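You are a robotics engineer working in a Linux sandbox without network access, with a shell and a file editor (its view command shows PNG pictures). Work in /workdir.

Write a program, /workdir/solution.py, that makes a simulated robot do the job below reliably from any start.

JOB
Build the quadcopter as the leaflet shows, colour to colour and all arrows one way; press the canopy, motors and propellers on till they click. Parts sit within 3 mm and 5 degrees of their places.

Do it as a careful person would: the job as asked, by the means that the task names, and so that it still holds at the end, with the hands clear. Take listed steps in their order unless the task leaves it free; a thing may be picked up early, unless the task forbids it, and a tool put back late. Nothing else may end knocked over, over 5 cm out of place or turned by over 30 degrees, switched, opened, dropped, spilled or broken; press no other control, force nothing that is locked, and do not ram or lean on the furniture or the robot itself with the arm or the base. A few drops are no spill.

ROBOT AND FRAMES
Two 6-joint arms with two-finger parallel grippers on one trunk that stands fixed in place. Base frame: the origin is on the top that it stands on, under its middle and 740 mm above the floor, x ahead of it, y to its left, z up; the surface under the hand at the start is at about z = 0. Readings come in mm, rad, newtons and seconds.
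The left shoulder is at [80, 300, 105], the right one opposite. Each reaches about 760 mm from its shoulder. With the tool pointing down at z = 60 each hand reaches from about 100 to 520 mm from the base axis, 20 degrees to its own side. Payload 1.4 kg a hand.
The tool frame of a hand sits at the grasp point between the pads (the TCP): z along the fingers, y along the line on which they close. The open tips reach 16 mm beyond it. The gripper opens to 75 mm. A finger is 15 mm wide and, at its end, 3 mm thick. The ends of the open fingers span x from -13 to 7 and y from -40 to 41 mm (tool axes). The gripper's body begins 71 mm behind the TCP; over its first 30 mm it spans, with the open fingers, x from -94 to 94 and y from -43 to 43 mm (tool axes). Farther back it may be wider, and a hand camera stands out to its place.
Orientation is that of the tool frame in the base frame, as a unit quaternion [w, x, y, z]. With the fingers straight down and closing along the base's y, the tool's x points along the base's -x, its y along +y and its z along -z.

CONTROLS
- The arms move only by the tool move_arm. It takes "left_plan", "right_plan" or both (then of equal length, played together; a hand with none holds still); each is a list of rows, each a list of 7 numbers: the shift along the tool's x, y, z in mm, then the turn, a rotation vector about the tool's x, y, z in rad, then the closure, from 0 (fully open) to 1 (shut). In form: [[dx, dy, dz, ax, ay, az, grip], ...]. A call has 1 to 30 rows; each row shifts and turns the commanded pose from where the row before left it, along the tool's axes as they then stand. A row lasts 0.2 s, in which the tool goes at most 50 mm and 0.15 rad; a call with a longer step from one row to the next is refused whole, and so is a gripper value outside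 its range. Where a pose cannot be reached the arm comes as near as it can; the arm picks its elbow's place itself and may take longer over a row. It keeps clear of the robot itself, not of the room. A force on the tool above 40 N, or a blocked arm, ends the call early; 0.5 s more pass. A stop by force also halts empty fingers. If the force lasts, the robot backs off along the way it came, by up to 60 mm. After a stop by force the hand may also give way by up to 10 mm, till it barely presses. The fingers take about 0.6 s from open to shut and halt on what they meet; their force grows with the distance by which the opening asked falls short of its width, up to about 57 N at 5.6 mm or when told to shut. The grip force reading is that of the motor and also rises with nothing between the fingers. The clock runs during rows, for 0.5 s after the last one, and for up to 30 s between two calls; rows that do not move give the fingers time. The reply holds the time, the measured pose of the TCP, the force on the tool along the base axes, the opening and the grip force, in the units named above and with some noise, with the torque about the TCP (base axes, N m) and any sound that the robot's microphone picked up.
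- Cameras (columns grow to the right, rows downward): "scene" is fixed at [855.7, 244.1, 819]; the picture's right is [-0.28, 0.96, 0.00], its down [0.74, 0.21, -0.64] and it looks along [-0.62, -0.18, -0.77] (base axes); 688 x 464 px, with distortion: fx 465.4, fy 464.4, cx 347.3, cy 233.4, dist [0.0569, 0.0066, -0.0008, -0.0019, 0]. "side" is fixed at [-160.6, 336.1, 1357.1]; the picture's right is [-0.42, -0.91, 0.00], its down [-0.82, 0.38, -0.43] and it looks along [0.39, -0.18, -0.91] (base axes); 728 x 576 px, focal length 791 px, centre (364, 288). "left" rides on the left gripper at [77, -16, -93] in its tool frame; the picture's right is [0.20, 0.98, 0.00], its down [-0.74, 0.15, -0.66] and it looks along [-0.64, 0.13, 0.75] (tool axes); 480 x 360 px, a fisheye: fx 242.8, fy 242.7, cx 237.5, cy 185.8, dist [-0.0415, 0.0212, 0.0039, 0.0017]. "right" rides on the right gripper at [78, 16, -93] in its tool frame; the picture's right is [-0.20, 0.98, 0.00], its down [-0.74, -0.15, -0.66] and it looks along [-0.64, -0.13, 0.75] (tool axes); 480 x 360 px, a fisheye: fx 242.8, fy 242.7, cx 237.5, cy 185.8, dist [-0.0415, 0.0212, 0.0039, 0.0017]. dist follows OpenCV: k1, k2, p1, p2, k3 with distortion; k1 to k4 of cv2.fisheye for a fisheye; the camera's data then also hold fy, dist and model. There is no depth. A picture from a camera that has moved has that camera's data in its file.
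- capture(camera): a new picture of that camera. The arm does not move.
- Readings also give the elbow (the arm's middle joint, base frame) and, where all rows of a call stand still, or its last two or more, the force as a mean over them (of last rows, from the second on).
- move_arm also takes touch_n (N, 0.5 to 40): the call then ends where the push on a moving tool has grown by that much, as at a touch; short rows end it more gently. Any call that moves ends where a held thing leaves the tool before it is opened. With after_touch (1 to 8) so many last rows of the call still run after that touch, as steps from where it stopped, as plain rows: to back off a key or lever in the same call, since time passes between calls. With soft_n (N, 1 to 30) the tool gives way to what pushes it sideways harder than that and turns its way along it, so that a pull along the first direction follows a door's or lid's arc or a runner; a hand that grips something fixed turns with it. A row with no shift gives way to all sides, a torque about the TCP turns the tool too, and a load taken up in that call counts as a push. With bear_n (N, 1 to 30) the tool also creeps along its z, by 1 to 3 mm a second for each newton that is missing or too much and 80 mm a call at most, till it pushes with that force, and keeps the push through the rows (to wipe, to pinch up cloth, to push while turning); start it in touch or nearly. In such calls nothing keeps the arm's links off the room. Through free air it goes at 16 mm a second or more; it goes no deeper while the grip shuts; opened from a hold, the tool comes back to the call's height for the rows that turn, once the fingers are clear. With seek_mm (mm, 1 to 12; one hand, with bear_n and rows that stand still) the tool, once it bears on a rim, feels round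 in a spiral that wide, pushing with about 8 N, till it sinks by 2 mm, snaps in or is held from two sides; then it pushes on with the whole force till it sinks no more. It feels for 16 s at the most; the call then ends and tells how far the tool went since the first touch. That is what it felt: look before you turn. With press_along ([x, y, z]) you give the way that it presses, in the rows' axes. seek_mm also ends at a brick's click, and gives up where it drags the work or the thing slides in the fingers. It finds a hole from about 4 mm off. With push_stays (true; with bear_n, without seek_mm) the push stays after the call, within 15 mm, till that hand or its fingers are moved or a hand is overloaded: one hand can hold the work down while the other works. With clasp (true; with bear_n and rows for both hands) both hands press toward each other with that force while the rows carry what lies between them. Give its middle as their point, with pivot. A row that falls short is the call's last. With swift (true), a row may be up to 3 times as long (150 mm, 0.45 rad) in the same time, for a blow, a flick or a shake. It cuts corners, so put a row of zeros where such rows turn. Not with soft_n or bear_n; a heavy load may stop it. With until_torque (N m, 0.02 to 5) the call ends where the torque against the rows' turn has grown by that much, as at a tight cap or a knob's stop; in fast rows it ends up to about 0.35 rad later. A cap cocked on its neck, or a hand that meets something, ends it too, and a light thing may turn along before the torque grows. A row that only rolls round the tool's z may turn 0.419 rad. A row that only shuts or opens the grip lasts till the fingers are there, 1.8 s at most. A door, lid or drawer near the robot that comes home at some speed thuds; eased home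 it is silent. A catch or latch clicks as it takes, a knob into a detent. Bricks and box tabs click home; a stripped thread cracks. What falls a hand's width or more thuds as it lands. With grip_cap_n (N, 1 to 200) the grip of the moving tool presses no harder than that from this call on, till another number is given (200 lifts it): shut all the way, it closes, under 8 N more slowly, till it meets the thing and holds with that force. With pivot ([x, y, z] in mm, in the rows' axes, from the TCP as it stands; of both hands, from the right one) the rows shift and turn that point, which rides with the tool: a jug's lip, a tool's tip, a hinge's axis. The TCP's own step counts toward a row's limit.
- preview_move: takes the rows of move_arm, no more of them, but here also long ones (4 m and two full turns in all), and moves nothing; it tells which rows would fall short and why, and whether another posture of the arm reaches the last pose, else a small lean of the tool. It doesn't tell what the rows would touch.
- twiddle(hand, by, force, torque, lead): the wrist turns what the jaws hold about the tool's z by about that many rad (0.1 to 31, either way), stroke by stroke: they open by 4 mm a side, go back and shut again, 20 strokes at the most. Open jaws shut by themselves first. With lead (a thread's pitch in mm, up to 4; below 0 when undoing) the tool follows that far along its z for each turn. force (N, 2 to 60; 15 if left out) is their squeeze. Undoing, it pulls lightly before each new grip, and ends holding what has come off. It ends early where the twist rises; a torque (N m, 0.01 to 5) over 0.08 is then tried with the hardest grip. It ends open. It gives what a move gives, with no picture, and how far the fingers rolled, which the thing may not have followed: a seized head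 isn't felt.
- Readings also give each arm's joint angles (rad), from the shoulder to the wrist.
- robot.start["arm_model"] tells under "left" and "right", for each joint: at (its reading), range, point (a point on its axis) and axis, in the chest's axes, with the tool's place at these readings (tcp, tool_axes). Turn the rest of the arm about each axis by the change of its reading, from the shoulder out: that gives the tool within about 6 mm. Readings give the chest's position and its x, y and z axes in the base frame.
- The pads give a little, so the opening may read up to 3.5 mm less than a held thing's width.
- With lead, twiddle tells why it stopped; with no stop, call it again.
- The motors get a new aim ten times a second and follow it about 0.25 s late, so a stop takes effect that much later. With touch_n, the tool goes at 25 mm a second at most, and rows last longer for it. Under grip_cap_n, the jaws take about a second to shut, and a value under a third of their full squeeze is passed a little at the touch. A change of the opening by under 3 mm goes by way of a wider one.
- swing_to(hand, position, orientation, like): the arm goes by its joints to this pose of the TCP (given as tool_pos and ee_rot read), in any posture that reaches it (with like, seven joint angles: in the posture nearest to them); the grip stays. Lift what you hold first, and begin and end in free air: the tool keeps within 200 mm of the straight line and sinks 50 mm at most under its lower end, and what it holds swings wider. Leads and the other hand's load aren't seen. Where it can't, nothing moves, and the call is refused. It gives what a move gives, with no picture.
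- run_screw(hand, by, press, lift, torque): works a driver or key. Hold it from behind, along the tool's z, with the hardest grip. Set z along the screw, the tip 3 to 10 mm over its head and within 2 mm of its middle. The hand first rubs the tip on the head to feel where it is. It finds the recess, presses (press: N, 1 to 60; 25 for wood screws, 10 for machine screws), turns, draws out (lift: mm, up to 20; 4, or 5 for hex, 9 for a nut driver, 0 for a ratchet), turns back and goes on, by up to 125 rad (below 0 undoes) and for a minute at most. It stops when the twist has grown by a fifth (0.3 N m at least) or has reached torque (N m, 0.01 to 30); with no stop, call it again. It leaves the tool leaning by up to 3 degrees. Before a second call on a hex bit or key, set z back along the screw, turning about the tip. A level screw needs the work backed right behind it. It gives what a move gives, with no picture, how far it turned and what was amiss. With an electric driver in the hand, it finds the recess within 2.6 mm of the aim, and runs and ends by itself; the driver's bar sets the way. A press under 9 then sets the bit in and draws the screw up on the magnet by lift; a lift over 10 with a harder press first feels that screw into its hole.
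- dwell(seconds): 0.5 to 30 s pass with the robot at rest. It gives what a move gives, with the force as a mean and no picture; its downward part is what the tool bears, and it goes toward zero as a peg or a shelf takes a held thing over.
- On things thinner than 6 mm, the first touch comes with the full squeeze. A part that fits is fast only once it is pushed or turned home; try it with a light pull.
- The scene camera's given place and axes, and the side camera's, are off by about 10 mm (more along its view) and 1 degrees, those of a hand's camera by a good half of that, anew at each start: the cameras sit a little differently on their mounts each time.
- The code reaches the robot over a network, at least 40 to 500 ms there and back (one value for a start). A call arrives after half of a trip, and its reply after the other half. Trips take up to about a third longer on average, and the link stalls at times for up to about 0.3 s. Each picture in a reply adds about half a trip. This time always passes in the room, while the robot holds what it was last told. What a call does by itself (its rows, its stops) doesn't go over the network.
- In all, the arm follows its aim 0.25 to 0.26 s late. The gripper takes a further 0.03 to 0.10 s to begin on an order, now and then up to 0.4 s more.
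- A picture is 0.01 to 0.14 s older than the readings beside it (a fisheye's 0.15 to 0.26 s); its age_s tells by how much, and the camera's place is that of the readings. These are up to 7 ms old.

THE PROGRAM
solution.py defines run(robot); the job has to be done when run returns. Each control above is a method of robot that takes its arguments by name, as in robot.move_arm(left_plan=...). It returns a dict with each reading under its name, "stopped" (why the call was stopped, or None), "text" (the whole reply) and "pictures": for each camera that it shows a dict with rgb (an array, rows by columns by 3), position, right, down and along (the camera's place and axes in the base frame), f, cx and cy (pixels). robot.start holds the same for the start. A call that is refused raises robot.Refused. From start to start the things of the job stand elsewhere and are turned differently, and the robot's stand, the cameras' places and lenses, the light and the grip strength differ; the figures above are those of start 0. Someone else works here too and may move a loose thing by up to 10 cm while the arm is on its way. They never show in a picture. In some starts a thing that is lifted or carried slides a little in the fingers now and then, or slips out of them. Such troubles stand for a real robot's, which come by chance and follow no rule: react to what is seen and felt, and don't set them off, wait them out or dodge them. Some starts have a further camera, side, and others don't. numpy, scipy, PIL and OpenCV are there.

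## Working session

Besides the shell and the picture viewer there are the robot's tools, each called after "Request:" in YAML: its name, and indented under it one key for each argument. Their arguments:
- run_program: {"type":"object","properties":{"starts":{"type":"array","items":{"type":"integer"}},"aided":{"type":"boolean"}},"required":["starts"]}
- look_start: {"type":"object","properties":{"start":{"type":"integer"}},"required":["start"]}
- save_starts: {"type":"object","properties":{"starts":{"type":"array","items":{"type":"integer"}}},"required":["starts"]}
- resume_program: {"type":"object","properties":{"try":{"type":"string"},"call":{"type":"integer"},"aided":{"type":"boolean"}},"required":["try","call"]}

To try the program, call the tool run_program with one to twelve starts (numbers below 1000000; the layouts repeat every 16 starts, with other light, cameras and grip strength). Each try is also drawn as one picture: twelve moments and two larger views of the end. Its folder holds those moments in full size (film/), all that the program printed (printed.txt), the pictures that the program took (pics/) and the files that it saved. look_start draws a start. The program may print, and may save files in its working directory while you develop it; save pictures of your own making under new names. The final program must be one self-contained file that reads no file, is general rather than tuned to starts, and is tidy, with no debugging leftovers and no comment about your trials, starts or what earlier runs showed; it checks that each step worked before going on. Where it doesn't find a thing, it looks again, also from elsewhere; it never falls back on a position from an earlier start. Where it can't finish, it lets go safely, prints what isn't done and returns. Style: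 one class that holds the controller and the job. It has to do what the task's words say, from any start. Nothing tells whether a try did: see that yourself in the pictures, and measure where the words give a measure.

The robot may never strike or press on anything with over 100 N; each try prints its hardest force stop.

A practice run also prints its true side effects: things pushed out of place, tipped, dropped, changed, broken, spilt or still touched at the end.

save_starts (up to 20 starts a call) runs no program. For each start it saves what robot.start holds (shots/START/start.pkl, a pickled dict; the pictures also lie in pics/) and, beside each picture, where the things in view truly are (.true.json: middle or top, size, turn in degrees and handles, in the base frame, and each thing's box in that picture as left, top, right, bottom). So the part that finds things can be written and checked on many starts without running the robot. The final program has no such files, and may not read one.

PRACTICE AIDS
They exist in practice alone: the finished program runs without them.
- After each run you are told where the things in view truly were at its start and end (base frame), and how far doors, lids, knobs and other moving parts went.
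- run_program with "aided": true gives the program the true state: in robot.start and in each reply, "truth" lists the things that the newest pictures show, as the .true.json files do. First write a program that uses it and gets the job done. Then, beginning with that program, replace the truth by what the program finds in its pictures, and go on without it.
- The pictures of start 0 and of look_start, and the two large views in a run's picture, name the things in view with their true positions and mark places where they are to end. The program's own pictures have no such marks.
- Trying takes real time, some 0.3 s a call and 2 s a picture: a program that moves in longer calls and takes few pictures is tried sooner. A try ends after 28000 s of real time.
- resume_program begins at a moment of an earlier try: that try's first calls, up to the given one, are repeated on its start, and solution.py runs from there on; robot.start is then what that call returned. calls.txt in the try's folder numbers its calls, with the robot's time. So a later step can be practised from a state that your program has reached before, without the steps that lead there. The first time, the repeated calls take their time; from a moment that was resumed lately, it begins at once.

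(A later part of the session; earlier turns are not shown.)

```bash
cd /workdir; cat src/d_arm.py src/e_job.py
```

```text
# ---------------------------------------------------------------------------- arms

JOINTS = [0, 1, 3, 4, 5, 6]
STIFFNESS = np.array([80, 80, 80, 10, 10, 10]) * 1e3  # N mm / rad
TRAIL = np.array([4, 10, 7, 8, 7, 6]) * 1e-3  # how far friction keeps a joint behind its aim
# An arm's errors, row by row: joint offsets, sag per N m, backlash, the pose of its foot,
# the pose of its hand, and a rest that changes with the posture.
ERROR_MEAN = np.array([[0, 0, 0, 0, 0, 0], [0, 1e-3, 0, .01, .01, 0], [-3e-3, -6e-4, -4e-4, -1e-3, -1e-3, -1e-3],
                       [0, 0, 0, 0, -.012, 0], [0, 0, 0, 0, 0, 0], [0, 0, 0, 0, 0, 0]]).ravel()
ERROR_SIGMA = np.array([[.02, .02, .02, .05, .05, .05], [0, 1e-3, 1e-3, 5e-3, 6e-3, 4e-3], [5e-4] * 6,
                        [7, 5, 2, .004, .006, 0], [.7, .7, .7, .004, .004, .004], [.6, .6, .4, .003, .003, .003]]).ravel()
ERRORS = len(ERROR_MEAN)


def make_arm(name, start):
    model = start["arm_model"][name]
    chest = from_axes(start["chest axes"], start["chest position"])
    zero, limits, points, axes = (np.array(model[key], float)[JOINTS] for key in ("at", "range", "point", "axis"))
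    points, axes = apply(chest, points), unit(axes) @ chest[:3, :3].T
    twists = np.zeros((6, 4, 4))
    twists[:, :3, :3] = np.cross(np.eye(3), axes[:, None])
    twists[:, :3, 3] = np.cross(points, axes)
    return Record(name=name, side=np.sign(points[0, 1]), zero=zero, low=limits[:, 0], high=limits[:, 1],
                  points=points, axes=axes, twists=twists, tool=chest @ from_axes(model["tool_axes"], model["tcp"]),
                  errors=ERROR_MEAN.copy(), angles=zero.copy(), trail=TRAIL.copy(), bias=np.zeros(6),
                  aim=None, command=None, goal=None, grip=0.0, opening=75.0, load=None, camera=None, camera_score=-1)


def linkage(arm, angles):
    """The tool's pose as the robot reads it, and the joints' axes and points, for (stacks of) angles."""
    where, axes, points = np.eye(4), [], []
    for k, twist in enumerate(arm.twists):
        turn = (angles[..., k] - arm.zero[k])[..., None, None]
        where = where @ (np.eye(4) + np.sin(turn) * twist + (1 - np.cos(turn)) * (twist @ twist))
        axes.append(where[..., :3, :3] @ arm.axes[k])
        points.append(where[..., :3, :3] @ arm.points[k] + where[..., :3, 3])
    return where @ arm.tool, np.stack(axes, -2), np.stack(points, -2)


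def true_tool(arm, angles, pull=0, change=0):
    """The tool's true pose and its Jacobian; pull is the joints' aim less their angles."""
    offset, sag, backlash, foot, hand, rest = (arm.errors + change).reshape(6, 6)
    tool, axes, points = linkage(arm, angles)
    middles = np.concatenate([(points[..., 1:4, :] + points[..., 2:5, :]) / 2, apply(tool, np.array([[0, 0, -110]]))], -2)
    weights = np.array([11.8, 9.8, 6.9, 7.8]) * (np.arange(6)[:, None] <= [1, 2, 3, 5])
    moment = weights @ middles - weights.sum(1)[:, None] * points
    load = (axes[..., 1] * moment[..., 0] - axes[..., 0] * moment[..., 1]) / 1e3
    tool, axes, points = linkage(arm, angles + offset + sag * load + backlash * np.tanh(pull / .004))
    jacobian = np.concatenate([np.cross(axes, tool[..., None, :3, 3] - points), axes], -1).swapaxes(-1, -2)
    stand = pose(arm.points[0] + foot[:3], foot[3:]) @ pose(-arm.points[0])
    return stand @ tool @ pose(*(hand + rest).reshape(2, 3)), jacobian


def joint_angles(arm, goals, angles=None, margin=.03):
    """Angles for (stacks of) true tool poses, and by how much each falls short; place goes before turn."""
    if angles is None:
        x, y = np.moveaxis(goals[..., :2, 3] - arm.points[0, :2], -1, 0)
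        angles = np.multiply.outer(np.arctan2(y, x) * arm.axes[0, 2], np.eye(6)[0]) + [0, .3, 1.6, 1.1, 1.57, 0]
    low, high, scale = arm.low + margin, arm.high - margin, np.array([1, 1, 1, 50, 50, 50])
    for _ in range(24):
        tool, jacobian = true_tool(arm, angles)
        miss, free = gap(goals, tool) * scale, np.ones(angles.shape, bool)
        if np.abs(miss).max() < .02:
            break
        for _ in range(2):
            usable = (jacobian * scale[:, None] * free[..., None, :]).swapaxes(-1, -2)
            step = solve(usable @ usable.swapaxes(-1, -2) + 20 * np.eye(6), usable @ miss[..., None])[..., 0]
            free &= ~((angles <= low) & (step < 0) | (angles >= high) & (step > 0))
        angles = np.clip(angles + step / np.maximum(np.abs(step).max(-1, keepdims=True) / .4, 1), low, high)
    return angles, norm(miss, axis=-1)


@lru_cache(maxsize=None)
def hand_points(opening, side):
    """Points on the fingers, their rack, the camera and the wrist of the left (1) or right (-1) hand."""
    ends = finger_shape(opening).ends
    fingers = np.unique(np.linspace(ends[:, 0], ends[:, 1], 4).reshape(-1, 3).round(), axis=0)
    rack = list(product(np.linspace(-94, 34, 5), (-43, 0, 43), (-71, -100)))
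    camera = list(product((62, 96), (-36 * side, 4 * side), (-76, -112)))
    wrist = list(product((-100, -45, 0), (-40, 40), (-160, -230)))
    return np.vstack([fingers, rack, camera, wrist])


def in_steps(arm, start, end, stride):
    """Joint angles from start to end, in steps that each move the tool by stride at most."""
    tools = linkage(arm, np.linspace(start, end, 9))[0]
    count = 8 * (norm(gap(tools[1:], tools[:-1]).reshape(-1, 2, 3), axis=2) / [stride, .14]).max()
    return np.linspace(start, end, int(count) + 2)[1:]


def closure(opening):
    return float(np.clip(1 - opening / 75, 0, 1))


# ---------------------------------------------------------------------------- the job

ANY_TURN = np.radians(np.arange(0, 360, 15))
NO_TURN, HALF_TURNS, QUARTER_TURNS = ANY_TURN[:1], ANY_TURN[::12], ANY_TURN[::6]
# For each kind of part:
#   level, span  height and least and greatest length of the patch of colour that gives it away
#   facings      turns that it may have against the length of that patch
#   rock         how far it may be tilted where it stands
#   radius       of a round part, which may also lie on its side
#   grips, at    turns of the hand round it, and the place of the finger tips on it
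#   width        between the fingers
#   alike        turns that leave it as good as before
#   entry, seat  its height over the frame's feet where it first meets its place, and when home
#   presses      for a part that clicks: heights of the finger tips for pressing it, each with the width
#                held (0: shut fingers on its top); a propeller's second one is on the motor under it
KINDS = {
    "frame": dict(rock=.002),
    "battery": dict(level=15, span=(20, 50), facings=QUARTER_TURNS[:2], rock=.01, radius=0,
                    grips=HALF_TURNS + np.pi / 2, at=(0, 0, 9), width=28, alike=HALF_TURNS,
                    entry=23, seat=16, presses=[]),
    "board": dict(level=6, span=(45, 95), facings=QUARTER_TURNS, rock=.12, radius=0,
                  grips=QUARTER_TURNS, at=(0, 8, 4.5), width=21, alike=NO_TURN, entry=42, seat=36, presses=[]),
    "canopy": dict(level=45, span=(20, 48), facings=ANY_TURN[::2], rock=.01, radius=0,
                   grips=HALF_TURNS + np.pi / 2, at=(0, 0, 20), width=55, alike=NO_TURN,
                   entry=40, seat=16, presses=[(45, 0)]),
    "motor": dict(level=16, span=(7, 38), facings=NO_TURN, rock=.01, radius=8.3,
                  grips=ANY_TURN, at=(0, 0, 15.3), width=16.5, alike=ANY_TURN,
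                  entry=24, seat=16, presses=[(15.3, 16.5)]),
    "propeller": dict(level=11, span=(22, 95), facings=NO_TURN, rock=.06, radius=6.3,
                      grips=HALF_TURNS, at=(0, 0, 5), width=12.5, alike=ANY_TURN,
                      entry=46, seat=38, presses=[(16.3, 0), (-7, 16.5)]),
}
LEANS = np.radians([-30, -20, -10, 0, 10, 20, 30])  # of the hand about the line on which it closes
CANTS = np.radians([0, -12, 12, -24, 24])  # across that line: the part turns along as the fingers close
FORCES = (2, 3.5, 5, 7, 10)  # of a press, in newtons
SAFE_HEIGHT = 78  # of the lowest point of hand and load on the way
# Survey views: turn of the arm toward the middle (degrees), reach, height, outward lean (degrees).
NEAR_VIEWS = [(-14, 300, 150, 15), (22, 300, 150, 15), (58, 300, 150, 15),
              (85, 170, 140, 0), (25, 170, 140, 0), (-35, 170, 140, 0)]
FAR_VIEWS = [(turn, 320, 170, 32) for turn in (-35, -10, 15, 40)]
PARK = (-35, 200, 130, 0)
CELL = 5
TABLE = np.moveaxis(np.mgrid[90:460:CELL, -400:401:CELL, :1][..., 0], 0, -1)  # where a part may be put down
DETOUR = 20  # the cost of putting a part down to take it anew


def make_thing(kind, paint, solids, place=(0, 0)):
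    """A part or the frame; while an arm is its holder, local is its pose in the tool frame.

    Eyes are the places from which it has been seen, and merit is its best score from there.
    """
    return Record(name=f"{paint} {kind}" if any(place) else kind, kind=kind, paint=paint, shape=make_shape(solids),
                  place=place, pose=None, lost=True, eyes=[], merit=0, handled=False, holder=None, local=None,
                  doubt=None, **KINDS[kind])


def certain(thing):
    """A second view tells a thing on the table from its drawing on the leaflet."""
    return not thing.lost and norm(np.ptp(thing.eyes, axis=0)) > 50


def grasp(tips, turn, lean):
    return yawed(turn, tips) @ pose(turn=(0, -lean, 0)) @ DOWN @ pose((0, 0, -16))


def standing_grasps(part, turns):
    """Tool poses on a standing part, by turn round it and by lean."""
    return np.array([[raised(grasp(part.at, turn, lean), 6 * abs(np.sin(lean))) for lean in LEANS] for turn in turns])


def lying_grasps(part):
    """Tool poses on a part that lies with its y up, and the width held: a motor's can, or a propeller's blade."""
    y_up = pose(turn=(-np.pi / 2, 0, 0))
    if part.kind == "motor":
        return y_up @ [grasp((0, -10, -3), side * np.pi / 2, side * lean) for side in SIDES for lean in (0, .6)], 16.5
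    blades = [pose((side * 19, 0, 11), (side * blade_pitch(part.place), 0, 0)) @ y_up for side in SIDES]
    return np.array([blade @ grasp((0, 0, -3), turn, lean) for blade in blades for turn in HALF_TURNS for lean in LEANS]), 2


class QuadcopterBuilder:
    """Finds the parts, and mounts them one by one in the leaflet's order."""

    def __init__(self, robot):
        self.robot = robot
        self.arms = [make_arm(name, robot.start) for name in ("left", "right")]
        self.frame = make_thing("frame", "dark", frame_solids())
        self.parts = [make_thing("battery", "purple", battery_solids()), make_thing("board", "green", board_solids()),
                      make_thing("canopy", "yellow", canopy_solids())]
        for kind, solids in (("motor", motor_solids), ("propeller", propeller_solids)):
            self.parts += [make_thing(kind, colour, solids(colour), cup) for colour, cup in CUPS.items()]
        sizes = [ERRORS] * len(self.arms) + [6] * len(self.things)
        for owner, end, size in zip(self.arms + self.things, np.cumsum(sizes), sizes):
            owner.slots = np.arange(end - size, end)
        self.doubt = spread(*ERROR_SIGMA, *ERROR_SIGMA, *[0] * 6 * len(self.things))
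        self.topmost = {}  # for each place on the frame, the last part mounted there
        self.bare = np.zeros(TABLE.shape[:2], bool)
        self.unseen_views = [(arm, self.station(arm, *view)) for arm in self.arms for view in NEAR_VIEWS]
        self.working, self.heard, self.failed = self.arms[0], "", []
        self.read(robot.start)
        for arm in self.arms:
            self.aim_at_rest(arm)
            self.find_camera(arm, robot.start["pictures"][arm.name])

    # ------------------------------------------------------------------------ estimates

    @property
    def things(self):
        """The frame with all that is mounted on it, and the parts that are still to go."""
        return [self.frame] + self.parts

    def tool(self, arm, change=0):
        return true_tool(arm, arm.angles, arm.aim - arm.bias - arm.angles, change)[0]

    def where(self, thing):
        return self.tool(thing.holder) @ thing.local if thing.holder else thing.pose

    def seat(self, part, turn=0):
        return self.frame.pose @ yawed(turn, (*part.place, part.seat))

    def mounting(self, part):
        """A placed part's pose on the frame; one that clicks goes exactly into its seat."""
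        local = part.local if self.topmost.get(part.place) is part else inv(self.frame.pose) @ part.pose
        turn = np.arctan2(local[1, 0], local[0, 0]) if part.radius else 0
        return yawed(turn, (*part.place, part.seat)) if part.presses else local

    def clicked(self):
        """Whether the present part has snapped in, and all that has popped loose meanwhile has done so again."""
        return self.heard.count("snap") > self.heard.count("pop")

    def others(self, skipped):
        return [(thing.shape, self.where(thing)) for thing in self.things
                if thing.pose is not None and thing is not skipped]

    def forget(self, slots, keep, fresh):
        self.doubt[slots] *= keep
        self.doubt[:, slots] *= keep
        self.doubt[np.ix_(slots, slots)] += fresh

    def read(self, reply):
        """Takes in a reply's readings; the tool's place is given more finely than the angles."""
        self.heard += reply.get("heard") or ""
        for arm in self.arms:
            angles = np.array(reply[arm.name + "_joint angles"])[JOINTS]
            tool, axes, points = linkage(arm, angles)
            levers = np.cross(axes, tool[:3, 3] - points)
            angles += (reply[arm.name + "_tool_pos"] - tool[:3, 3]) @ np.linalg.pinv(levers)
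            keep = np.exp(-norm(angles - arm.angles) / .5)
            arm.errors[-6:] *= keep
            self.forget(arm.slots[-6:], keep, (1 - keep ** 2) * spread(*ERROR_SIGMA[-6:]))
            arm.angles, arm.opening = angles, reply[arm.name + "_gripper_width"]

    def expectation(self, view, thing, where, fresh=None):
        """How a thing's pose, as this view shows it, hangs on the filter's state, and its doubt."""
        slope = np.zeros((6, len(self.doubt)))
        lever = where[:3, 3] - self.tool(view.arm)[:3, 3]
        slope[:, view.arm.slots] = -np.c_[view.slope[:, :3] + np.cross(view.slope[:, 3:], lever), view.slope[:, 3:]].T
        slope[:, thing.slots] = np.eye(6) * (fresh is None)
        doubt = slope @ self.doubt @ slope.T + spread(.25, .25, .4, .004, .004, .004)
        return slope, doubt if fresh is None else doubt + fresh

    def fuse(self, view, thing, found):
        slope, doubt = self.expectation(view, thing, thing.pose)
        gain = self.doubt @ slope.T @ inv(doubt)
        change = gain @ gap(found.pose, thing.pose)
        self.doubt -= .99 * gain @ (doubt - found.doubt) @ gain.T
        self.doubt = (self.doubt + self.doubt.T) / 2
        for arm in self.arms:
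            arm.errors += change[arm.slots]
        for other in self.things:
            if other.pose is not None:
                other.pose = nudged(other.pose, change[other.slots])
        view.camera = self.tool(view.arm) @ view.arm.camera
        view.seen.add(thing.name)
        thing.eyes.append(view.camera[:3, 3])
        thing.lost, thing.merit = False, max(thing.merit, found.score)

    # ------------------------------------------------------------------------ looking

    def find_camera(self, arm, picture):
        """Finds the camera's true place on the hand from its picture of the open fingers."""
        given = from_axes([picture[axis] for axis in ("right", "down", "along")], picture["position"])
        view = make_view(picture, inv(linkage(arm, arm.angles)[0]) @ given)
        found = fit(view, finger_shape(round(arm.opening)), pose(), spread(8, 8, 8, .012, .012, .012), search=30,
                    reaches=(12, 8, 5, 3, 2), depths=range(-20, 21, 5), step=4)
        if found.score > arm.camera_score:
            arm.camera, arm.camera_score = inv(found.pose) @ view.camera, found.score

    def take_view(self, arm):
        picture = self.robot.capture(camera=arm.name)["pictures"][arm.name]
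        if arm.camera_score < .6 and arm.opening > 72:
            self.find_camera(arm, picture)
        tool = self.tool(arm)
        view = make_view(picture, tool @ arm.camera)
        view.arm, view.seen, view.patches = arm, set(), {}
        view.clear &= ~silhouette(view, finger_shape(round(arm.opening)), tool)
        view.slope = gap(np.array([self.tool(arm, change) for change in 1e-5 * np.eye(ERRORS)]), tool) * 1e5
        return view

    def look(self, arm):
        """Takes a picture and brings all that it shows up to date; returns the names of the things seen."""
        view = self.take_view(arm)
        if arm.load:
            self.track_load(view, arm.load)
        for thing in self.things:
            if thing.pose is not None and not thing.holder:
                self.track(view, thing)
        for thing in self.things:
            if not (thing.holder or thing.name in view.seen or certain(thing) and thing.merit > .8):
                self.detect(view, thing)
        if not arm.load:
            self.map_table(view)
        return view.seen

    def track(self, view, thing):
        """Looks for a thing where it is thought to be, and checks which way its arrow points."""
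        distance = norm(thing.pose[:3, 3] - view.camera[:3, 3])
        corners = project(view, apply(thing.pose, thing.shape.corners))
        if distance > 400 or view.clear[cells(view, corners)].mean() < .15:
            return
        doubt = self.expectation(view, thing, thing.pose)[1]
        search = int(np.clip(3 * view.focal[0] / distance * np.sqrt(doubt.diagonal()[:3].max()), 4, 30))
        priors = [thing.pose @ yawed(turn) for turn in (HALF_TURNS if thing.kind in ("board", "canopy") else NO_TURN)]
        fits = [fit(view, thing.shape, prior, doubt, self.others(thing), search, (min(search, 8), 3, 2))
                for prior in priors]
        found = fits[0]
        if fits[-1].score > max(found.score + .05, .6) and found.shown > .6:
            thing.pose, found = priors[-1], fits[-1]
        if found.score > .5 and (found.shown > (.3 if certain(thing) else .6) or found.size > 60):
            self.fuse(view, thing, found)
        elif found.shown > .6 and (distance < 260 or not certain(thing)):
            thing.lost = True

    def track_load(self, view, part):
        """Finds how a part sits between the fingers; it may have slid."""
        in_hand = Record(**{**vars(view), "camera": view.arm.camera})
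        fingers = [(finger_shape(round(view.arm.opening)), pose())]
        stayed = fit(in_hand, part.shape, part.local, part.doubt, fingers, 4)
        slid = fit(in_hand, part.shape, part.local, part.doubt + spread(3, .3, 3, .02, .15, .02), fingers, 20,
                   (8, 5, 3, 2))
        found = slid if slid.score > stayed.score + .08 else stayed
        if found.score > .35:
            part.local, part.doubt = found.pose, found.doubt + spread(.1, .1, .1, .004, .004, .004)
            view.seen.add(part.name)

    def map_table(self, view):
        """Notes which cells of the table show no edge."""
        light = np.log(cv2.GaussianBlur(view.rgb, (0, 0), 1) + 20)
        smooth = cv2.morphologyEx(light, cv2.MORPH_GRADIENT, np.ones((5, 5))).max(2) < .2
        at = cells(view, project(view, TABLE))
        clear = cv2.erode(view.clear.astype(np.uint8), np.ones((7, 7))) > 0
        shown = clear[at] & (norm(TABLE - view.camera[:3, 3], axis=2) < 1.5 * view.camera[2, 3])
        self.bare[shown] = smooth[at][shown]

    def spots(self, view, paint, level, span):
        """Middle and direction of each unexplained patch of a paint that has this length at this height."""
        key = paint, len(view.seen)
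        if key not in view.patches:
            free = view.clear.copy()
            for thing in self.things:
                if thing.name in view.seen and (thing is not self.frame or not self.parts[0].handled):
                    free &= ~silhouette(view, thing.shape, self.where(thing))
            view.patches[key] = patches(view, paint, free)
        for pixels in view.patches[key]:
            middle, size, angle = cv2.minAreaRect(on_level(view, pixels, level)[:, :2].astype(np.float32))
            within_reach = min(norm(middle - arm.points[0, :2]) for arm in self.arms) < 620
            if span[0] < max(size) < span[1] and within_reach and norm([*middle, level] - view.camera[:3, 3]) < 420:
                yield np.array(middle), np.radians(angle + 90 * (size[1] > size[0]))

    def frame_guesses(self, view):
        """Poses of the frame that would explain two patches of colour as two of its corners."""
        levels = dict.fromkeys(CUPS.values(), 22) | {place: top.seat + top.level for place, top in self.topmost.items()}
        corners = [(complex(*cup), complex(*middle)) for colour, cup in CUPS.items()
                   for middle, _ in self.spots(view, colour, levels[cup], (14, 2 * levels[cup]))]
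        for (one, one_at), (two, two_at) in combinations(corners, 2):
            if one != two and .85 < abs((two_at - one_at) / (two - one)) < 1.15:
                turn = (two_at - one_at) / (two - one)
                middle = one_at - turn * one
                yield yawed(np.angle(turn), (middle.real, middle.imag, 0)), .2, self.frame.rock, 0

    def part_guesses(self, view, part):
        """Poses of a part that would explain a patch, each with its doubts in height and tilt and a handicap."""
        for middle, angle in self.spots(view, part.paint, part.level + 2, part.span):
            for turn in part.facings:
                yield yawed(angle + turn, (*middle, 2)), 2.5 + 20 * part.rock, part.rock + .08 * part.handled, 0
        if part.kind == "propeller" or part.radius and part.lost and not self.unseen_views:
            lying = pose((0, 0, part.radius), (np.pi / 2, 0, 0)) @ pose((0, 0, -part.level))
            for middle, angle in self.spots(view, part.paint, part.radius + 2, part.span):
                for turn in HALF_TURNS if part.kind == "propeller" else ANY_TURN[::3]:
                    yield yawed(angle + turn, (*middle, 2)) @ lying, 2.5, .05, .04
        if part.handled:
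            for middle, angle in self.spots(view, part.paint, part.level + part.seat, part.span):
                if norm(middle - self.frame.pose[:2, 3]) < 100:
                    for turn in part.facings:
                        yield yawed(angle + turn, (*middle, part.seat + 3)), 8, .15, .04

    def detect(self, view, thing):
        """Looks for a thing all over a picture."""
        best, needed, others = None, .55 if thing.lost else thing.merit + .1 * certain(thing), self.others(thing)
        guesses = self.frame_guesses(view) if thing is self.frame else self.part_guesses(view, thing)
        for guess, height, rock, handicap in guesses:
            fresh = spread(20, 20, height, rock, rock, .3)
            doubt = self.expectation(view, thing, guess, fresh)[1]
            found = fit(view, thing.shape, guess, doubt, others, 10, (8, 5, 3, 2))
            if found.score - handicap > needed and found.shown > .6:
                best, needed = (guess, fresh, found), found.score - handicap
        if best:
            (thing.pose, fresh, found), thing.eyes, thing.merit = best, [], 0
            self.forget(thing.slots, 0, fresh)
            self.fuse(view, thing, found)
```

```bash
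cd /workdir; cat src/f_move.py; cat dev/mk.sh dev/ed.py dev/dbg.py
```

```text
    # ------------------------------------------------------------------------ moving

    def aim_at_rest(self, arm):
        arm.aim, arm.command = arm.angles.copy(), linkage(arm, arm.angles)[0]

    def send(self, arm, aims, rest=1, **options):
        """Plays joint aims as rows, rounded so that the commanded pose stays known, then rests for some rows."""
        aims, rows = np.clip(aims, arm.low + .004, arm.high - .004), []
        for tool in linkage(arm, aims)[0]:
            shift, turn = gap(inv(arm.command) @ tool, pose()).reshape(2, 3)
            arm.command = arm.command @ pose(shift.round(1), turn.round(4))
            rows.append([*shift.round(1).tolist(), *turn.round(4).tolist(), arm.grip])
        rows += [[0] * 6 + [arm.grip]] * rest
        arm.aim = aims[-1]
        for first in range(0, len(rows), 30):
            reply = self.robot.move_arm(**{arm.name + "_plan": rows[first:first + 30]}, **options)
            self.read(reply)
            if reply["stopped"] or "short by" in reply["text"]:
                self.aim_at_rest(arm)
                raise RuntimeError(reply["stopped"] or f"the {arm.name} arm fell short")

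    def follow(self, arm, corners, stride=40, rest=1):
        """Goes through these joint angles, aiming ahead by as much as friction holds each joint back."""
        aims, angles = [], arm.angles
        for corner in corners:
            way = np.sign(corner - angles) * (np.abs(corner - angles) > .002)
            aims = aims or [angles + arm.bias + arm.trail * way]
            goal = corner + arm.bias + arm.trail * way
            aims += list(in_steps(arm, aims[-1], goal, stride))
            angles = corner
        self.send(arm, [*in_steps(arm, arm.aim, aims[0], 40), *aims[1:]], rest)
        return way

    def learn_friction(self, arm, way):
        surprise = np.clip(arm.aim - arm.angles - arm.bias - arm.trail * way, -.008, .008) * np.abs(way)
        arm.bias += .1 * surprise
        arm.trail = np.clip(arm.trail + .1 * surprise * way, .3 * TRAIL, 2 * TRAIL)

    def move(self, arm, goal, stride=12, rest=1):
        """Takes the tool straight to a pose nearby."""
        start = self.tool(arm)
        step = gap(goal, start)
        line = np.array([nudged(start, share * step) for share in np.linspace(0, 1, int(norm(step[:3]) / 24) + 2)[1:]])
        return self.follow(arm, joint_angles(arm, line, np.tile(arm.angles, (len(line), 1)), .015)[0], stride, rest)

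    def settle(self, arm, goal, within):
        """Corrects till the tool is near enough to a pose; returns how far off it is."""
        for _ in range(4):
            self.learn_friction(arm, self.move(arm, goal, 8))
            miss = norm(gap(goal, self.tool(arm))[:3])
            if miss < within:
                break
            within *= 1.25
        return miss

    def aloft(self, arm, angles):
        """Angles at which hand and load have risen straight up to the safe height."""
        tool, points = true_tool(arm, angles)[0], hand_points(75, arm.side)
        if arm.load:
            points = np.vstack([points, apply(arm.load.local, arm.load.shape.corners)])
        return joint_angles(arm, raised(tool, max(SAFE_HEIGHT - apply(tool, points)[:, 2].min(), 0)), angles)[0]

    def drawn_in(self, arm, angles):
        """Angles at which the hand has drawn back from the leaflet ahead and from the mast between the arms."""
        inward = -arm.side * arm.axes[0, 2]
        angles = np.r_[inward * min(inward * angles[0], 1), angles[1:]]
        tool = true_tool(arm, angles)[0]
        out = tool[:2, 3] - arm.points[0, :2]
        tool[:2, 3] += unit(out) * max(200 - norm(out), 0) - out * max(tool[0, 3] - 310, 0) / max(out[0], 1)
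        return joint_angles(arm, tool, angles)[0]

    def route(self, arm, goal):
        """Joint angles that lead up and over everything to a pose, or to the safe height above it."""
        start, end = self.aloft(arm, arm.angles), self.aloft(arm, joint_angles(arm, goal)[0])
        corners = [start, end]
        if abs(end[0] - start[0]) > .2 or abs(end[5] - start[5]) > .5:
            across = np.linspace(self.drawn_in(arm, start), self.drawn_in(arm, end), 3)
            corners[1:1] = [self.aloft(arm, angles) for angles in across]
        return [a for a, b in zip(corners, corners[1:]) if norm(a - b) > .02 < norm(a - arm.angles)] + [end]

    def travel(self, arm, goal):
        arm.goal = goal
        self.learn_friction(arm, self.follow(arm, self.route(arm, goal), 25 if arm.load else 40, rest=2))

    def rise(self, arm):
        self.move(arm, true_tool(arm, self.aloft(arm, arm.angles))[0])

    def station(self, arm, turn, reach, height, lean, roll=0):
        turn, lean, roll = np.radians([-arm.side * turn, lean, roll])
        return yawed(turn, (*arm.points[0, :2], height)) @ pose((reach, 0, 0), (0, -lean, 0)) @ DOWN @ yawed(roll)

    def park(self, arm):
        if norm(gap(self.station(arm, *PARK), self.tool(arm))[:3]) > 40:
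            self.working = arm
            self.travel(arm, self.station(arm, *PARK))

    def take_turn(self, arm):
        """One arm works at a time, with the other one out of its way."""
        for other in self.arms:
            if other is not arm:
                self.park(other)
        self.working = arm

    def set_fingers(self, arm, opening, squeeze=200):
        arm.grip = closure(opening)
        self.send(arm, [arm.aim], 3, grip_cap_n=squeeze)

    def line_up(self, arm, part, goal):
        """Trims the wrist till a swing of the shoulder alone takes the part to goal; returns that swing.

        A dying wiggle frees the wrist's joints from their friction, so that they come to rest on their aims.
        """
        joints, terms = ([1, 3, 4], [0, 1, 2]) if part.radius else ([1, 3, 4, 5], [0, 1, 2, 5])
        wrist = np.arange(6) >= 3
        wiggle = np.outer(np.linspace(3.5, 0, 14) * (-1) ** np.arange(14), TRAIL * wrist)
        for count in range(8):
            tool, jacobian = true_tool(arm, arm.angles)
            held = self.where(part)
            jacobian[:3] += np.cross(jacobian[3:].T, held[:3, 3] - tool[:3, 3]).T
            step = np.zeros(6)
            step[joints] = solve(jacobian[np.ix_(terms, joints)], gap(goal, held)[terms])
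            miss = np.hypot(norm(jacobian[:2] @ (step * wrist)), 40 * step[5])
            if miss > 12:
                raise RuntimeError(f"the {part.name} can't be brought over its place")
            if count and miss < .5 + .06 * count or count == 7:
                return step[1]
            self.send(arm, arm.angles + arm.bias + step * wrist + wiggle, 2)
            arm.bias += .2 * np.clip(arm.aim - arm.angles - arm.bias, -.006, .006) * wrist

    def lower(self, arm, depth):
        """Lowers the hand slowly by depth, or till it stands on something; returns what is left to go."""
        level = self.tool(arm)[2, 3] - depth
        for _ in range(8):
            step = depth if depth < 11 else 8
            self.move(arm, raised(self.tool(arm), -step), 1)
            before, depth = depth, self.tool(arm)[2, 3] - level
            if step == before or before - depth < step / 2:
                break
        return depth

    def press(self, arm, forces):
        """Pushes straight down with a slack wrist, harder and harder till there is a sound, and eases off."""
        heard = self.heard
        for force in forces:
            if self.clicked() or self.heard != heard:
                break
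            push = -force * true_tool(arm, arm.angles)[1][2] / STIFFNESS
            push[1:3] += arm.trail[1:3] * np.sign(push[1:3])
            self.send(arm, in_steps(arm, arm.aim, arm.angles + arm.bias + push, 1.5), 2)
        self.send(arm, in_steps(arm, arm.aim, arm.angles + arm.bias, 8))

    # ------------------------------------------------------------------------ planning

    def room(self, arm, angles, tools, part):
        """How much room the hand has at each of these poses, up to 8 mm; below 0 it touches something."""
        hand = hand_points(part.width + 12, arm.side)
        points = apply(tools, hand)
        x, y, z = np.moveaxis(points, -1, 0)
        shoulder, elbow = linkage(arm, angles)[2][:, None, 1:3].transpose(2, 0, 1, 3)
        along = np.maximum(((points - shoulder) * unit(elbow - shoulder)).sum(2, keepdims=True), 0)
        rooms = [z - np.where(hand[:, 2] < -50, 16, -3),  # table and trays
                 np.hypot(x, y) - np.where(z < 90, 62, 38),  # the mast between the arms
                 (norm(points - shoulder - along * unit(elbow - shoulder), axis=2) - 42) / 4]  # its own upper arm
        rooms += [distance_to(shape, apply(inv(where), points), 8) for shape, where in self.others(part)]
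        return np.min(rooms, (0, 2))

    def cost(self, arm, tools, part, slack=.2):
        """How awkward each of these tool poses is; infinite where it is out of reach or touches something."""
        angles, short = joint_angles(arm, np.array([tools, raised(tools, 25)]), margin=.04)
        cost = np.where(short.max(0) < slack, 4 * short.max(0) + 3 * (np.pi - tilt_of(tools)) ** 2, np.inf)
        cost += .1 * angles[0, ..., 5] ** 2 + ramp(angles[1, ..., 2], .6, .2)
        cost += ramp(np.minimum(angles - arm.low, arm.high - angles).min((0, -1)), .15, .04)
        for failed in self.failed:
            cost += 2 * (norm(gap(tools, failed) * [1, 1, 1, 80, 80, 80], axis=-1) < 25)
        foremost = (apply(tools, hand_points(75, arm.side)) @ [1, 0, -.3]).max(-1)  # toward the sloping leaflet
        cost += np.maximum(foremost - np.maximum(tools[..., 0, 3] + 40, 420), 0) / 25
        usable = np.isfinite(cost)
        room = self.room(arm, angles[0][usable], tools[usable], part)
        cost[usable] += np.where(room > -1, 2 * ramp(room, 7, -1) ** 2, np.inf)
        return cost

    def holds(self, arm, part):
        """The tool's poses on a standing part, and what each costs at the seat or for the detour that it needs."""
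        cost = self.cost(arm, self.seat(part) @ standing_grasps(part, ANY_TURN if part.radius else part.grips), part)
        if len(part.alike) > 1:
            cost = np.tile(cost.min(0), len(part.grips))
        return standing_grasps(part, part.grips).reshape(-1, 4, 4), np.minimum(cost.ravel(), DETOUR)

    def choose(self, options):
        """The cheapest (cost, arm, tool pose, ...) that the robot can get to without meeting itself, less its cost."""
        for cost, arm, tool, *more in sorted(options, key=lambda option: option[0])[:60]:
            if cost == np.inf:
                break
            self.take_turn(arm)
            corners = np.array([arm.aim, *self.route(arm, tool), joint_angles(arm, tool)[0]])
            path = linkage(arm, np.linspace(corners[:-1], corners[1:], 4, axis=1).reshape(-1, 6))[0]
            nearer = [pose((*6 * unit(foot - tool[:2, 3]), -3)) @ path[-1] for foot in (arm.points[0, :2], 0)]
            path = np.array([*path, *nearer])
            rows = [[*row, arm.grip] for row in gap(inv(path[:-1]) @ path[1:], pose()).tolist()]
            if "would meet" not in self.robot.preview_move(**{arm.name + "_plan": rows})["text"]:
                return arm, tool, *more
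        return None

    def plan(self, part):
        """The easiest arm for a part, the tool's pose on it before and after closing, and the width held."""
        options = []
        for arm in self.arms:
            if part.radius and tilt_of(part.pose) > 1:
                holds, width = lying_grasps(part)
                onward = DETOUR * holds[:, 2, 2]
            else:
                (holds, onward), width = self.holds(arm, part), part.width
            for cant in CANTS[:1] if len(holds) > 100 else CANTS:
                canted = part.pose @ holds @ pose((0, 0, 16), (cant, 0, 0)) @ pose((0, 0, -16))
                tools = raised(canted, max((width / 2 + 9) * abs(np.sin(cant)) - part.at[2] + 4, 0))
                costs = self.cost(arm, tools, part, slack=8) + onward + DETOUR * abs(cant) / CANTS[2]
                options += [(cost, arm, tool, hold) for cost, tool, hold in zip(costs, tools, holds)]
        choice = self.choose(options)
        if not choice:
            part.lost = True
            raise RuntimeError("no hand can take it where it lies")
        arm, tool, hold = choice
        return arm, inv(part.pose) @ tool, hold, width

    def bare_spots(self, part):
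        """A few places on the table with room for a part, the nearer the middle the better."""
        room = CELL * cv2.distanceTransform(np.pad(self.bare, 1).astype(np.uint8), cv2.DIST_L2, 5)[1:-1, 1:-1]
        for shape, where in self.others(part):
            room = np.minimum(room, norm(TABLE - where[:3, 3], axis=2) - norm(shape.corners[:, :2], axis=1).max())
        merit = np.minimum(room, norm(part.shape.corners, axis=1).max() + 15) - .04 * norm(TABLE - [240, 0, 0], axis=2)
        for _ in range(3):
            spot = TABLE.reshape(-1, 3)[merit.argmax()]
            merit[norm(TABLE - spot, axis=2) < 60] -= 12
            yield spot

    # ------------------------------------------------------------------------ the steps

    def look_from(self, arm, goal):
        if self.choose([(0, arm, goal)]):
            arm.grip = 1.0 if arm.load else 0.0
            self.travel(arm, goal)
            self.look(arm)

    def find(self, thing):
        """Looks round till a thing's place is certain, first near its last place, also with the cameras turned."""
        views = [(arm, self.station(arm, *view, roll))
                 for roll in (0, 70, -70) for arm in self.arms for view in FAR_VIEWS + NEAR_VIEWS]
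        while views and not certain(thing):
            if thing.pose is not None:
                views.sort(key=lambda view: norm((view[1] @ [0, 0, 140, 1] - thing.pose[:, 3])[:2]))
            self.look_from(*views.pop(0))
        return certain(thing)

    def confirm(self, arm, thing):
        """Looks, and makes sure that a thing is still where it was."""
        before = thing.pose
        thing.lost = thing.name not in self.look(arm)
        if thing.lost or norm(gap(thing.pose, before) * [1, 1, 1, 40, 40, 40]) > 25:
            raise RuntimeError(f"the {thing.name} is not where it was last seen")

    def pick(self, part):
        arm, approach, hold, width = self.plan(part)
        arm.grip = 0.0
        self.travel(arm, part.pose @ approach)
        self.confirm(arm, part)
        arm.grip = closure(width + (9 if self.failed else 14))
        above = apply(part.pose, part.shape.corners)[:, 2].max() - (part.pose @ approach @ [0, 0, 16, 1])[2] + 10
        self.settle(arm, raised(part.pose @ approach, above), 3)
        self.confirm(arm, part)
        if self.settle(arm, part.pose @ approach, 1.4) > 5:
            raise RuntimeError(f"the fingers did not get down to the {part.name}")
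        part.handled = True
        self.forget(part.slots, 1, spread(2, 2, .5, .02, .02, .05))
        self.set_fingers(arm, 0)
        if abs(arm.opening - width + 1) > 3.5:
            raise RuntimeError(f"the fingers missed the {part.name}")
< truncated lines 278-335 >
...   self.confirm(arm, self.frame)
        goal = self.seat(part, turn) @ mouth
        if attempt > 1:
            goal[:2, 3] += 1.3 * np.cos(2.4 * attempt), 1.3 * np.sin(2.4 * attempt)
        hover = raised(goal, 5) @ inv(part.local)
        if norm(gap(hover, self.tool(arm))[:5] * [1, 1, 1.5, 120, 120]) > 4.5:
            self.settle(arm, hover, 2.5)
        swing = self.line_up(arm, part, goal) - 3.5 / true_tool(arm, arm.angles)[1][2, 1]
        self.forget(self.frame.slots, 1, spread(1.5, 1.5, 0, 0, 0, .015))
        self.follow(arm, [arm.angles + swing * np.eye(6)[1]], 1.2)
        depth = self.where(part)[2, 3] - self.seat(part)[2, 3] - 2.3 * (part.kind == "propeller")
        return self.clicked() or self.lower(arm, depth) < 3.3

    def bears_frame(self, arm, part):
        """The light pull: lifts a held part a little, and sees whether the frame comes along."""
        start, views, seats = self.tool(arm), [], []
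        for height in (6, 0):
            self.move(arm, raised(start, height), 1.2, 2)
            views.append(self.take_view(arm))
            found = fit(views[-1], self.frame.shape, self.frame.pose, spread(3, 3, 3, .03, .03, .02),
                        self.others(self.frame), 12, (8, 5, 3, 2))
            seats.append((found.pose @ [*part.place, part.seat, 1])[:3])
        lifted, stayed = project(views[0], np.array(seats))
        return bool(norm(lifted - project(views[1], seats[1])) < norm(lifted - stayed))

    def fasten(self, arm, part):
        """Presses a held part home. If it should click and doesn't, the light pull tells whether it is fast."""
        if not part.presses or part.kind == "propeller":
            self.press(arm, [] if part.presses else FORCES[:1])
            return
        self.press(arm, FORCES)
        if not self.clicked():
            self.heard += "snap" * self.bears_frame(arm, part)
            self.press(arm, FORCES)

    def press_home(self, part, height, width):
        """Presses on a part that is in its place: with shut fingers on its top, or with a grip of this width."""
        holds = np.array([grasp((0, 0, height), turn, lean) for turn in (part.grips if width else ANY_TURN)
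                          for lean in LEANS])
        tools = self.frame.pose @ self.mounting(part) @ holds
        choice = self.choose([(cost + .3 * (arm is not self.working), arm, tool, hold) for arm in self.arms
                              for cost, tool, hold in zip(self.cost(arm, tools, part), tools, holds)])
        if not choice:
            return
        arm, tool, hold = choice
        arm.grip = closure(width + 12 if width else 0)
        self.travel(arm, tool)
        self.confirm(arm, self.frame)
        self.settle(arm, raised(self.frame.pose @ self.mounting(part) @ hold, 28 if width else 8), 2)
        self.confirm(arm, self.frame)
        self.settle(arm, raised(self.frame.pose @ self.mounting(part) @ hold, 0 if width else 4), 1.5)
        if width:
            self.set_fingers(arm, 0)
        else:
            self.lower(arm, (self.tool(arm) - self.frame.pose @ self.mounting(part) @ hold)[2, 3])
        self.press(arm, FORCES)
        self.forget(self.frame.slots, 1, spread(1, 1, 0, 0, 0, .01))
        self.draw_off(arm)

    def insert(self, arm, part):
        """Brings a held part into its place; False if that can't be done with this hold on it."""
        tools = np.array([self.seat(part, turn) @ inv(part.local) for turn in part.alike])
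        costs = self.cost(arm, tools, part, slack=1.5)
        from_above = tilt_of(part.local) > 2.4
        choice = from_above and self.choose([(cost, arm, *more) for cost, *more in zip(costs, tools, part.alike)])
        if not choice:
            return False
        _, tool, turn = choice
        self.travel(arm, tool)
        self.confirm(arm, self.frame)
        for attempt in range(7):
            if self.enter(arm, part, turn, attempt):
                return True
            part.doubt = part.doubt + spread(1, .2, 1, .01, .03, .01)
            self.move(arm, raised(self.tool(arm), part.entry + 5 - self.where(part)[2, 3]), 4)
        self.failed.append(tool)
        return False

    def sits_right(self, part):
        """Whether a part is seen in its place; one that is still to be pressed stands a little proud and loose."""
        misses = gap(np.array([self.seat(part, turn) for turn in part.alike]), part.pose) / (2 if part.presses else 1)
        return norm(misses[0, :2]) < 2.8 and abs(misses[0, 2]) < 2.8 and norm(misses[:, 3:], axis=1).min() < .085

    def carry(self, part):
        """Takes a part to its place, or else to where it can be taken better."""
        if not part.holder:
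            self.pick(part)
        arm = part.holder
        if self.insert(arm, part):
            self.fasten(arm, part)
            self.let_go(arm)
            part.lost = part.name not in self.look(arm)
        else:
            self.put_down(arm, part)

    def secure(self, part):
        """Presses a placed part till it clicks; after a pop also the parts round it, till the loose one is fast."""
        suspects = sorted((self.topmost | {part.place: part}).values(),
                          key=lambda other: norm(np.subtract(other.place, part.place)))
        for suspect, press in [(suspect, press) for suspect in suspects for press in suspect.presses]:
            self.press_home(suspect, *press)
            if self.clicked() or "pop" not in self.heard:
                break
        return self.clicked()

    def recover(self):
        """After trouble: notes a part that has slipped away, frees the hand, and renews the commanded pose."""
        arm, part = self.working, self.working.load
        if part and arm.opening < 1:
            part.pose, part.holder, part.lost, arm.load = self.where(part), None, True, None
            part.pose[2, 3] = 0
            self.forget(part.slots, 0, spread(10, 10, 3, .05, .05, .2))
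        elif arm.goal is not None:
            self.failed.append(arm.goal)
        with suppress(RuntimeError, self.robot.Refused):
            if not arm.load and arm.grip == 1:
                self.set_fingers(arm, max(arm.opening + 12, 30))
            self.rise(arm)
        with suppress(self.robot.Refused):
            angles = np.clip(arm.angles, arm.low + .02, arm.high - .02)
            tool = linkage(arm, angles)[0]
            place, turn = tool[:3, 3].round(1), Rotation.from_matrix(tool[:3, :3]).as_quat().round(4)
            self.read(self.robot.swing_to(hand=arm.name, position=place.tolist(), orientation=np.roll(turn, 1).tolist(),
                                          like=np.insert(angles, 2, 0).tolist()))
            arm.aim, arm.command = angles, pose(place, Rotation.from_quat(turn).as_rotvec())
        self.look(arm)

    def mount(self, part):
        self.heard, self.failed = "", []
        for _ in range(12):
            try:
                while self.unseen_views:
                    self.look_from(*self.unseen_views.pop(0))
                if self.clicked() and part.holder:
                    self.let_go(part.holder)
                if self.clicked():
                    return True
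                if not (self.find(self.frame) and self.find(part)):
                    return False
                if not part.holder and self.sits_right(part) and (
                        not part.presses or self.secure(part) or self.secure(part)):
                    return True
                self.carry(part)
            except (RuntimeError, self.robot.Refused) as trouble:
                print(f"{part.name}: {trouble}")
                self.recover()
        return False

    def join(self, part):
        """From here on a mounted part counts as a piece of the frame, and local is its pose on that."""
        part.local, self.topmost[part.place] = self.mounting(part), part
        solids = [(apply(part.local, np.array(corners)), paint) for corners, paint in part.shape.solids]
        self.frame.shape = make_shape(self.frame.shape.solids + solids)

    def build(self):
        while self.parts and self.mount(self.parts[0]):
            self.join(self.parts.pop(0))
        for arm in self.arms * 2:
            try:
                if arm.load:
                    self.put_down(arm, arm.load)
                self.park(arm)
            except (RuntimeError, self.robot.Refused) as trouble:
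                print(trouble)
                self.recover()
        print("Not mounted: " + ", ".join(part.name for part in self.parts) if self.parts else "The quadcopter is built.")


def run(robot):
    QuadcopterBuilder(robot).build()
#!/bin/bash
# mk.sh [extra files]: builds dev/main.py (clean) and solution.py (clean + extras)
cd /workdir; cat src/[a-f]_*.py > dev/main.py; cd dev; cat main.py "$@" > ../solution.py; python -c "import ast;ast.parse(open('../solution.py').read())"
import glob
def rep(a,b,n=1):
    fs=[f for f in glob.glob('/workdir/src/*.py') if a in open(f).read()]; assert len(fs)==1,(fs,a)
    s=open(fs[0]).read(); assert n==0 or s.count(a)==n,(s.count(a),a); open(fs[0],'w').write(s.replace(a,b))
def fn(name,new):
    """replace a function or method by name"""
    import re
    for f in glob.glob('/workdir/src/*.py'):
        s=open(f).read(); m=re.search(r'^( *)def '+name+r'\(',s,re.M)
        if m:
            ind=len(m.group(1)); e=re.compile(r'\n\n+(?= {0,%d}\S)|\n*\Z'%ind).search(s,m.end())
            open(f,'w').write(s[:m.start()]+new.strip('\n')+s[e.start():] if new else s[:m.start()]+s[e.end():]); return
    assert 0,name


# ======== practice-only logging ========
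import sys, pickle, traceback, time
np.set_printoptions(precision=1, suppress=True, linewidth=250)
_D = np.array([1, 1, 1, 57.3, 57.3, 57.3]); _f = open('dbg.txt', 'w'); _S = Record(n=0, pics=0, log=[], fits=[], truth={}, view=None)
def L(*a): print(*a, file=_f, flush=True)
class _Robot:
    def __init__(s, r): s.r = r; s.start = r.start; s.Refused = r.Refused
    def __getattr__(s, k):
        def call(**kw):
            _S.n += 1; r = getattr(s.r, k)(**kw); _S.last = r; _S.log.append((k, kw, r))
            if k == 'capture': _S.truth = {t['name']: t for t in r.get('truth') or []}
            if k == 'preview_move' and ('would' in r['text'] and 'meet' in r['text']): L(_S.n, 'preview', r['text'][:200].replace('\n', ' '))
            return r
        return call
_fit = fit
def fit(view, shape, *a, **k):
    f = _fit(view, shape, *a, **k); _S.fits.append((shape, f)); return f
def _stack(): return '>'.join(f.name for f in traceback.extract_stack() if hasattr(QuadcopterBuilder, f.name) and f.name not in ('send', 'follow', 'build', 'look', 'mount', 'carry') and f.lineno < _L0)
_L0 = sys._getframe().f_lineno
class _B(QuadcopterBuilder):
    def find_camera(s, arm, p):
        super().find_camera(arm, p); L('camera', arm.name, round(_S.fits[-1][1].score, 2), arm.camera[:3, 3])
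    def send(s, arm, aims, *a, **k):
        try: return super().send(arm, aims, *a, **k)
        finally:
            r = _S.last; h = arm.name; x = ''
            if arm.load and s.frame.pose is not None:
                g = inv(s.seat(arm.load)) @ s.where(arm.load)
                if norm(g[:2, 3]) < 30: x = f'rel {g[:3, 3]} tilt {tilt_of(g) * 57.3:.1f} yaw {np.arctan2(g[1, 0], g[0, 0]) * 57.3:.1f}'
            extra = [l for l in r['text'].split('\n') if not l.startswith(('time_s', 'left_', 'right_', 'chest', 'left joints', 'right joints'))]
            if h + '_force' in r: L(_S.n, h[0], _stack(), s.tool(arm)[:3, 3], 'w', arm.opening, 'F', np.round(r[h + '_force']).astype(int), x, *extra)
    def take_view(s, arm):
        _S.view = super().take_view(arm); _S.log[-1][1].update(pull=arm.aim - arm.bias - arm.angles, cam=_S.view.camera); return _S.view
    def look(s, arm, *a, **k):
        _S.fits.clear(); t0 = time.process_time(); seen = super().look(arm, *a, **k); t0 = time.process_time() - t0; v = _S.view
        im = cv2.resize(v.rgb[:300, :, ::-1].astype(np.uint8), None, fx=2, fy=2, interpolation=cv2.INTER_CUBIC); out = []
        for t in s.things:
            sc = [f for sh, f in _S.fits if sh is t.shape]
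            if sc: f = max(sc, key=lambda f: f.score); out.append(f"{t.name[0] if any(t.place) else ''}{t.kind[:2]}{'' if t.name in v.seen else '?'}{int(f.score * 100)}{'L' * t.lost}")
            if t.pose is None or not sc: continue
            for p in outline(v, t.shape, s.where(t), s.others(t), step=4).pixels: cv2.circle(im, (int(p[0] * 16 + 4), int(p[1] * 16 + 4)), 5, (255, 255, 0) if t.name in v.seen else (255, 0, 255), -1, cv2.LINE_AA, 3)
        cv2.imwrite(f'o{_S.n:04d}.jpg', im); L(_S.n, arm.name[0], _stack(), 'LOOK', *out, f'({t0:.1f}s)')
        if arm.load: L('    local', arm.load.local[:3, 3], gap(arm.load.local, s.nominal)[3:] * 57.3, 'sd', np.sqrt(arm.load.doubt.diagonal()) * _D)
        p = s.parts[0] if s.parts else None; T = _S.truth
        if p and 'quadcopter frame' in T and p.handled:
            for n, t in T.items():
                if n.endswith(p.name):
                    F = T['quadcopter frame']; G = inv(yawed(np.radians(F['yaw']), (*F['centre'][:2], 0))); d = apply(G, np.array([t['centre']]))[0][:2] - p.place
                    if norm(d) < 30: L('    TRUE', d, t['foot_top_z'], 'tilt', t.get('tilt'), 'yaw', t['yaw'] - F['yaw'], 'frame', F['centre'], F['yaw'])
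        return seen
    def plan(s, part):
        t0 = time.process_time(); r = super().plan(part); arm, approach, hold, width = r; s.nominal = inv(hold)
        L('== PICK', part.name, arm.name, part.pose[:3, 3], 'tilt', round(tilt_of(part.pose) * 57.3, 1), 'lean', round(180 - tilt_of(hold) * 57.3), round(180 - tilt_of(approach) * 57.3), 'q', joint_angles(arm, part.pose @ approach)[0], f'({time.process_time() - t0:.1f}s)')
        return r
    def sits_right(s, part):
        r = super().sits_right(part); g = inv(s.seat(part)) @ part.pose
        if norm(g[:2, 3]) < 30: L('== SITS', part.name, r, g[:3, 3], f'tilt {tilt_of(g) * 57.3:.1f} yaw {np.arctan2(g[1, 0], g[0, 0]) * 57.3:.1f}')
        return r
    def join(s, part):
        if part.presses: s.sits_right(part)
        if s.heard not in ('', 'snap'): print('heard', part.name, s.heard)
        super().join(part)
    def bears_frame(s, arm, part):
        r = super().bears_frame(arm, part); print('pull test', part.name, r); return r
    def enter(s, arm, part, turn, attempt):
        if attempt: print('attempt', attempt, part.name)
        return super().enter(arm, part, turn, attempt)
    def put_down(s, arm, part):
        print('put down', part.name); cv2.imwrite(f'bare{_S.n:04d}.png', 255 * s.bare.astype(np.uint8)); return super().put_down(arm, part)
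_print = print
def print(*a, **k):
    if 'file' not in k: _print('!!', *a, file=_f, flush=True); a = (_S.n, *[str(x)[:130] for x in a])
    _print(*a, **k)
def run(robot):
    try: _B(_Robot(robot)).build()
    finally: pickle.dump((robot.start, _S.log), open('log.pkl', 'wb'))
```

```bash
cd /workdir; sed -n 270,340p src/f_move.py; ls; ls runs 2>/dev/null | tail -20; cat dev/lg
```

```text
        self.confirm(arm, part)
        if self.settle(arm, part.pose @ approach, 1.4) > 5:
            raise RuntimeError(f"the fingers did not get down to the {part.name}")
        part.handled = True
        self.forget(part.slots, 1, spread(2, 2, .5, .02, .02, .05))
        self.set_fingers(arm, 0)
        if abs(arm.opening - width + 1) > 3.5:
            raise RuntimeError(f"the fingers missed the {part.name}")
        tips = hold @ pose((0, 0, 16))
        slip = gap(inv(self.tool(arm)) @ part.pose @ tips, pose((0, 0, 16))) * [1, 0, 1, 0, 1, 0]
        part.local, part.doubt = nudged(pose((0, 0, 16)), slip) @ inv(tips), spread(1.5, .4, .7, .03, .03, .1)
        part.holder, arm.load = arm, part
        self.rise(arm)
        if part.name not in self.look(arm) and width < 6:
            self.let_go(arm)
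            raise RuntimeError(f"the {part.name} is not in the hand")

    def draw_off(self, arm):
        if arm.opening > 1:
            self.set_fingers(arm, arm.opening + 12)
        self.move(arm, self.tool(arm) @ pose((0, 0, -25)), 6)
        self.rise(arm)

    def let_go(self, arm):
        part = arm.load
        part.pose, part.holder, arm.load = self.where(part), None, None
        self.forget(part.slots, 0, spread(2, 2, 1.5, .03, .03, .05))
        self.draw_off(arm)

    def put_down(self, arm, part):
        """Stands a part on bare table, turned so that a new grasp serves better.

        Where the hand can't lean far enough, the part is left tipped a little and rights itself.
        """
        rests = np.array([yawed(turn, spot) for spot in self.bare_spots(part) for turn in ANY_TURN[::2]])
        onward = np.full(len(rests), 2.0 * DETOUR)
        for other in self.arms:
            holds, at_seat = self.holds(other, part)
            onward = np.minimum(onward, (self.cost(other, rests[:, None] @ holds[:28], part) + at_seat[:28]).min(1))
        options = []
        for tilt in np.radians([0, 10, 20, 28, 90]):
            tipped = pose(turn=tilt * unit(np.cross(part.local[2, :3], [0, 0, -1])))
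            tools = rests @ raised(tipped, -apply(tipped, part.shape.corners)[:, 2].min()) @ inv(part.local)
            costs = self.cost(arm, tools, part) + onward + 12 * tilt
            options += [(cost, arm, tool, rest) for cost, tool, rest in zip(costs, tools, rests)]
        choice = self.choose(options)
        if not choice:
            raise RuntimeError("there is no room to put it down")
        _, goal, rest = choice
        self.travel(arm, goal)
        self.settle(arm, raised(goal, 9), 3)
        self.lower(arm, self.tool(arm)[2, 3] - goal[2, 3] + 1.5)
        self.press(arm, [])
        self.let_go(arm)
        part.pose = rest
        self.forget(part.slots, 1, spread(4, 4, 1, 0, 0, .05))
        part.lost = True
        self.look(arm)

    def enter(self, arm, part, turn, attempt):
        """Lines a held part up over its place and lowers it in; later attempts feel round the place."""
        mouth = pose((0, 0, part.entry - part.seat))
        self.settle(arm, raised(self.seat(part, turn) @ mouth, 5) @ inv(part.local), 2.5)
        if part.kind == "propeller":
            self.set_fingers(arm, 0, 8 + 2 * attempt)  # a firm grip would prise the motor out of its cup
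        self.confirm(arm, self.frame)
        goal = self.seat(part, turn) @ mouth
        if attempt > 1:
            goal[:2, 3] += 1.3 * np.cos(2.4 * attempt), 1.3 * np.sin(2.4 * attempt)
        hover = raised(goal, 5) @ inv(part.local)
        if norm(gap(hover, self.tool(arm))[:5] * [1, 1, 1.5, 120, 120]) > 4.5:
dev
pics
runs
shots
solution.py
src
start0
v
009_start1
010_start1
011_start1
012_start5
013_start5
014_start5
015_start5
016_start5
017_start5
018_start1
019_start1
020_start18
020_start25
020_start29
021_start16
021_start19
021_start22
021_start26
021_start27
021_start31
#!/bin/bash
# lg run from to : compact log
awk -v a=$2 -v b=$3 '$1+0>=a {p=1} $1+0>b {p=0} p' /workdir/runs/*$1/dbg.txt | sed -E 's/ +/ /g; s/\[ /[/g; s/insert>//; s/>move//; s/ sd \[.*//; s/ \([0-9.]+s\)//; s/ frame \[.*//' | cut -c1-${4:-170}
```

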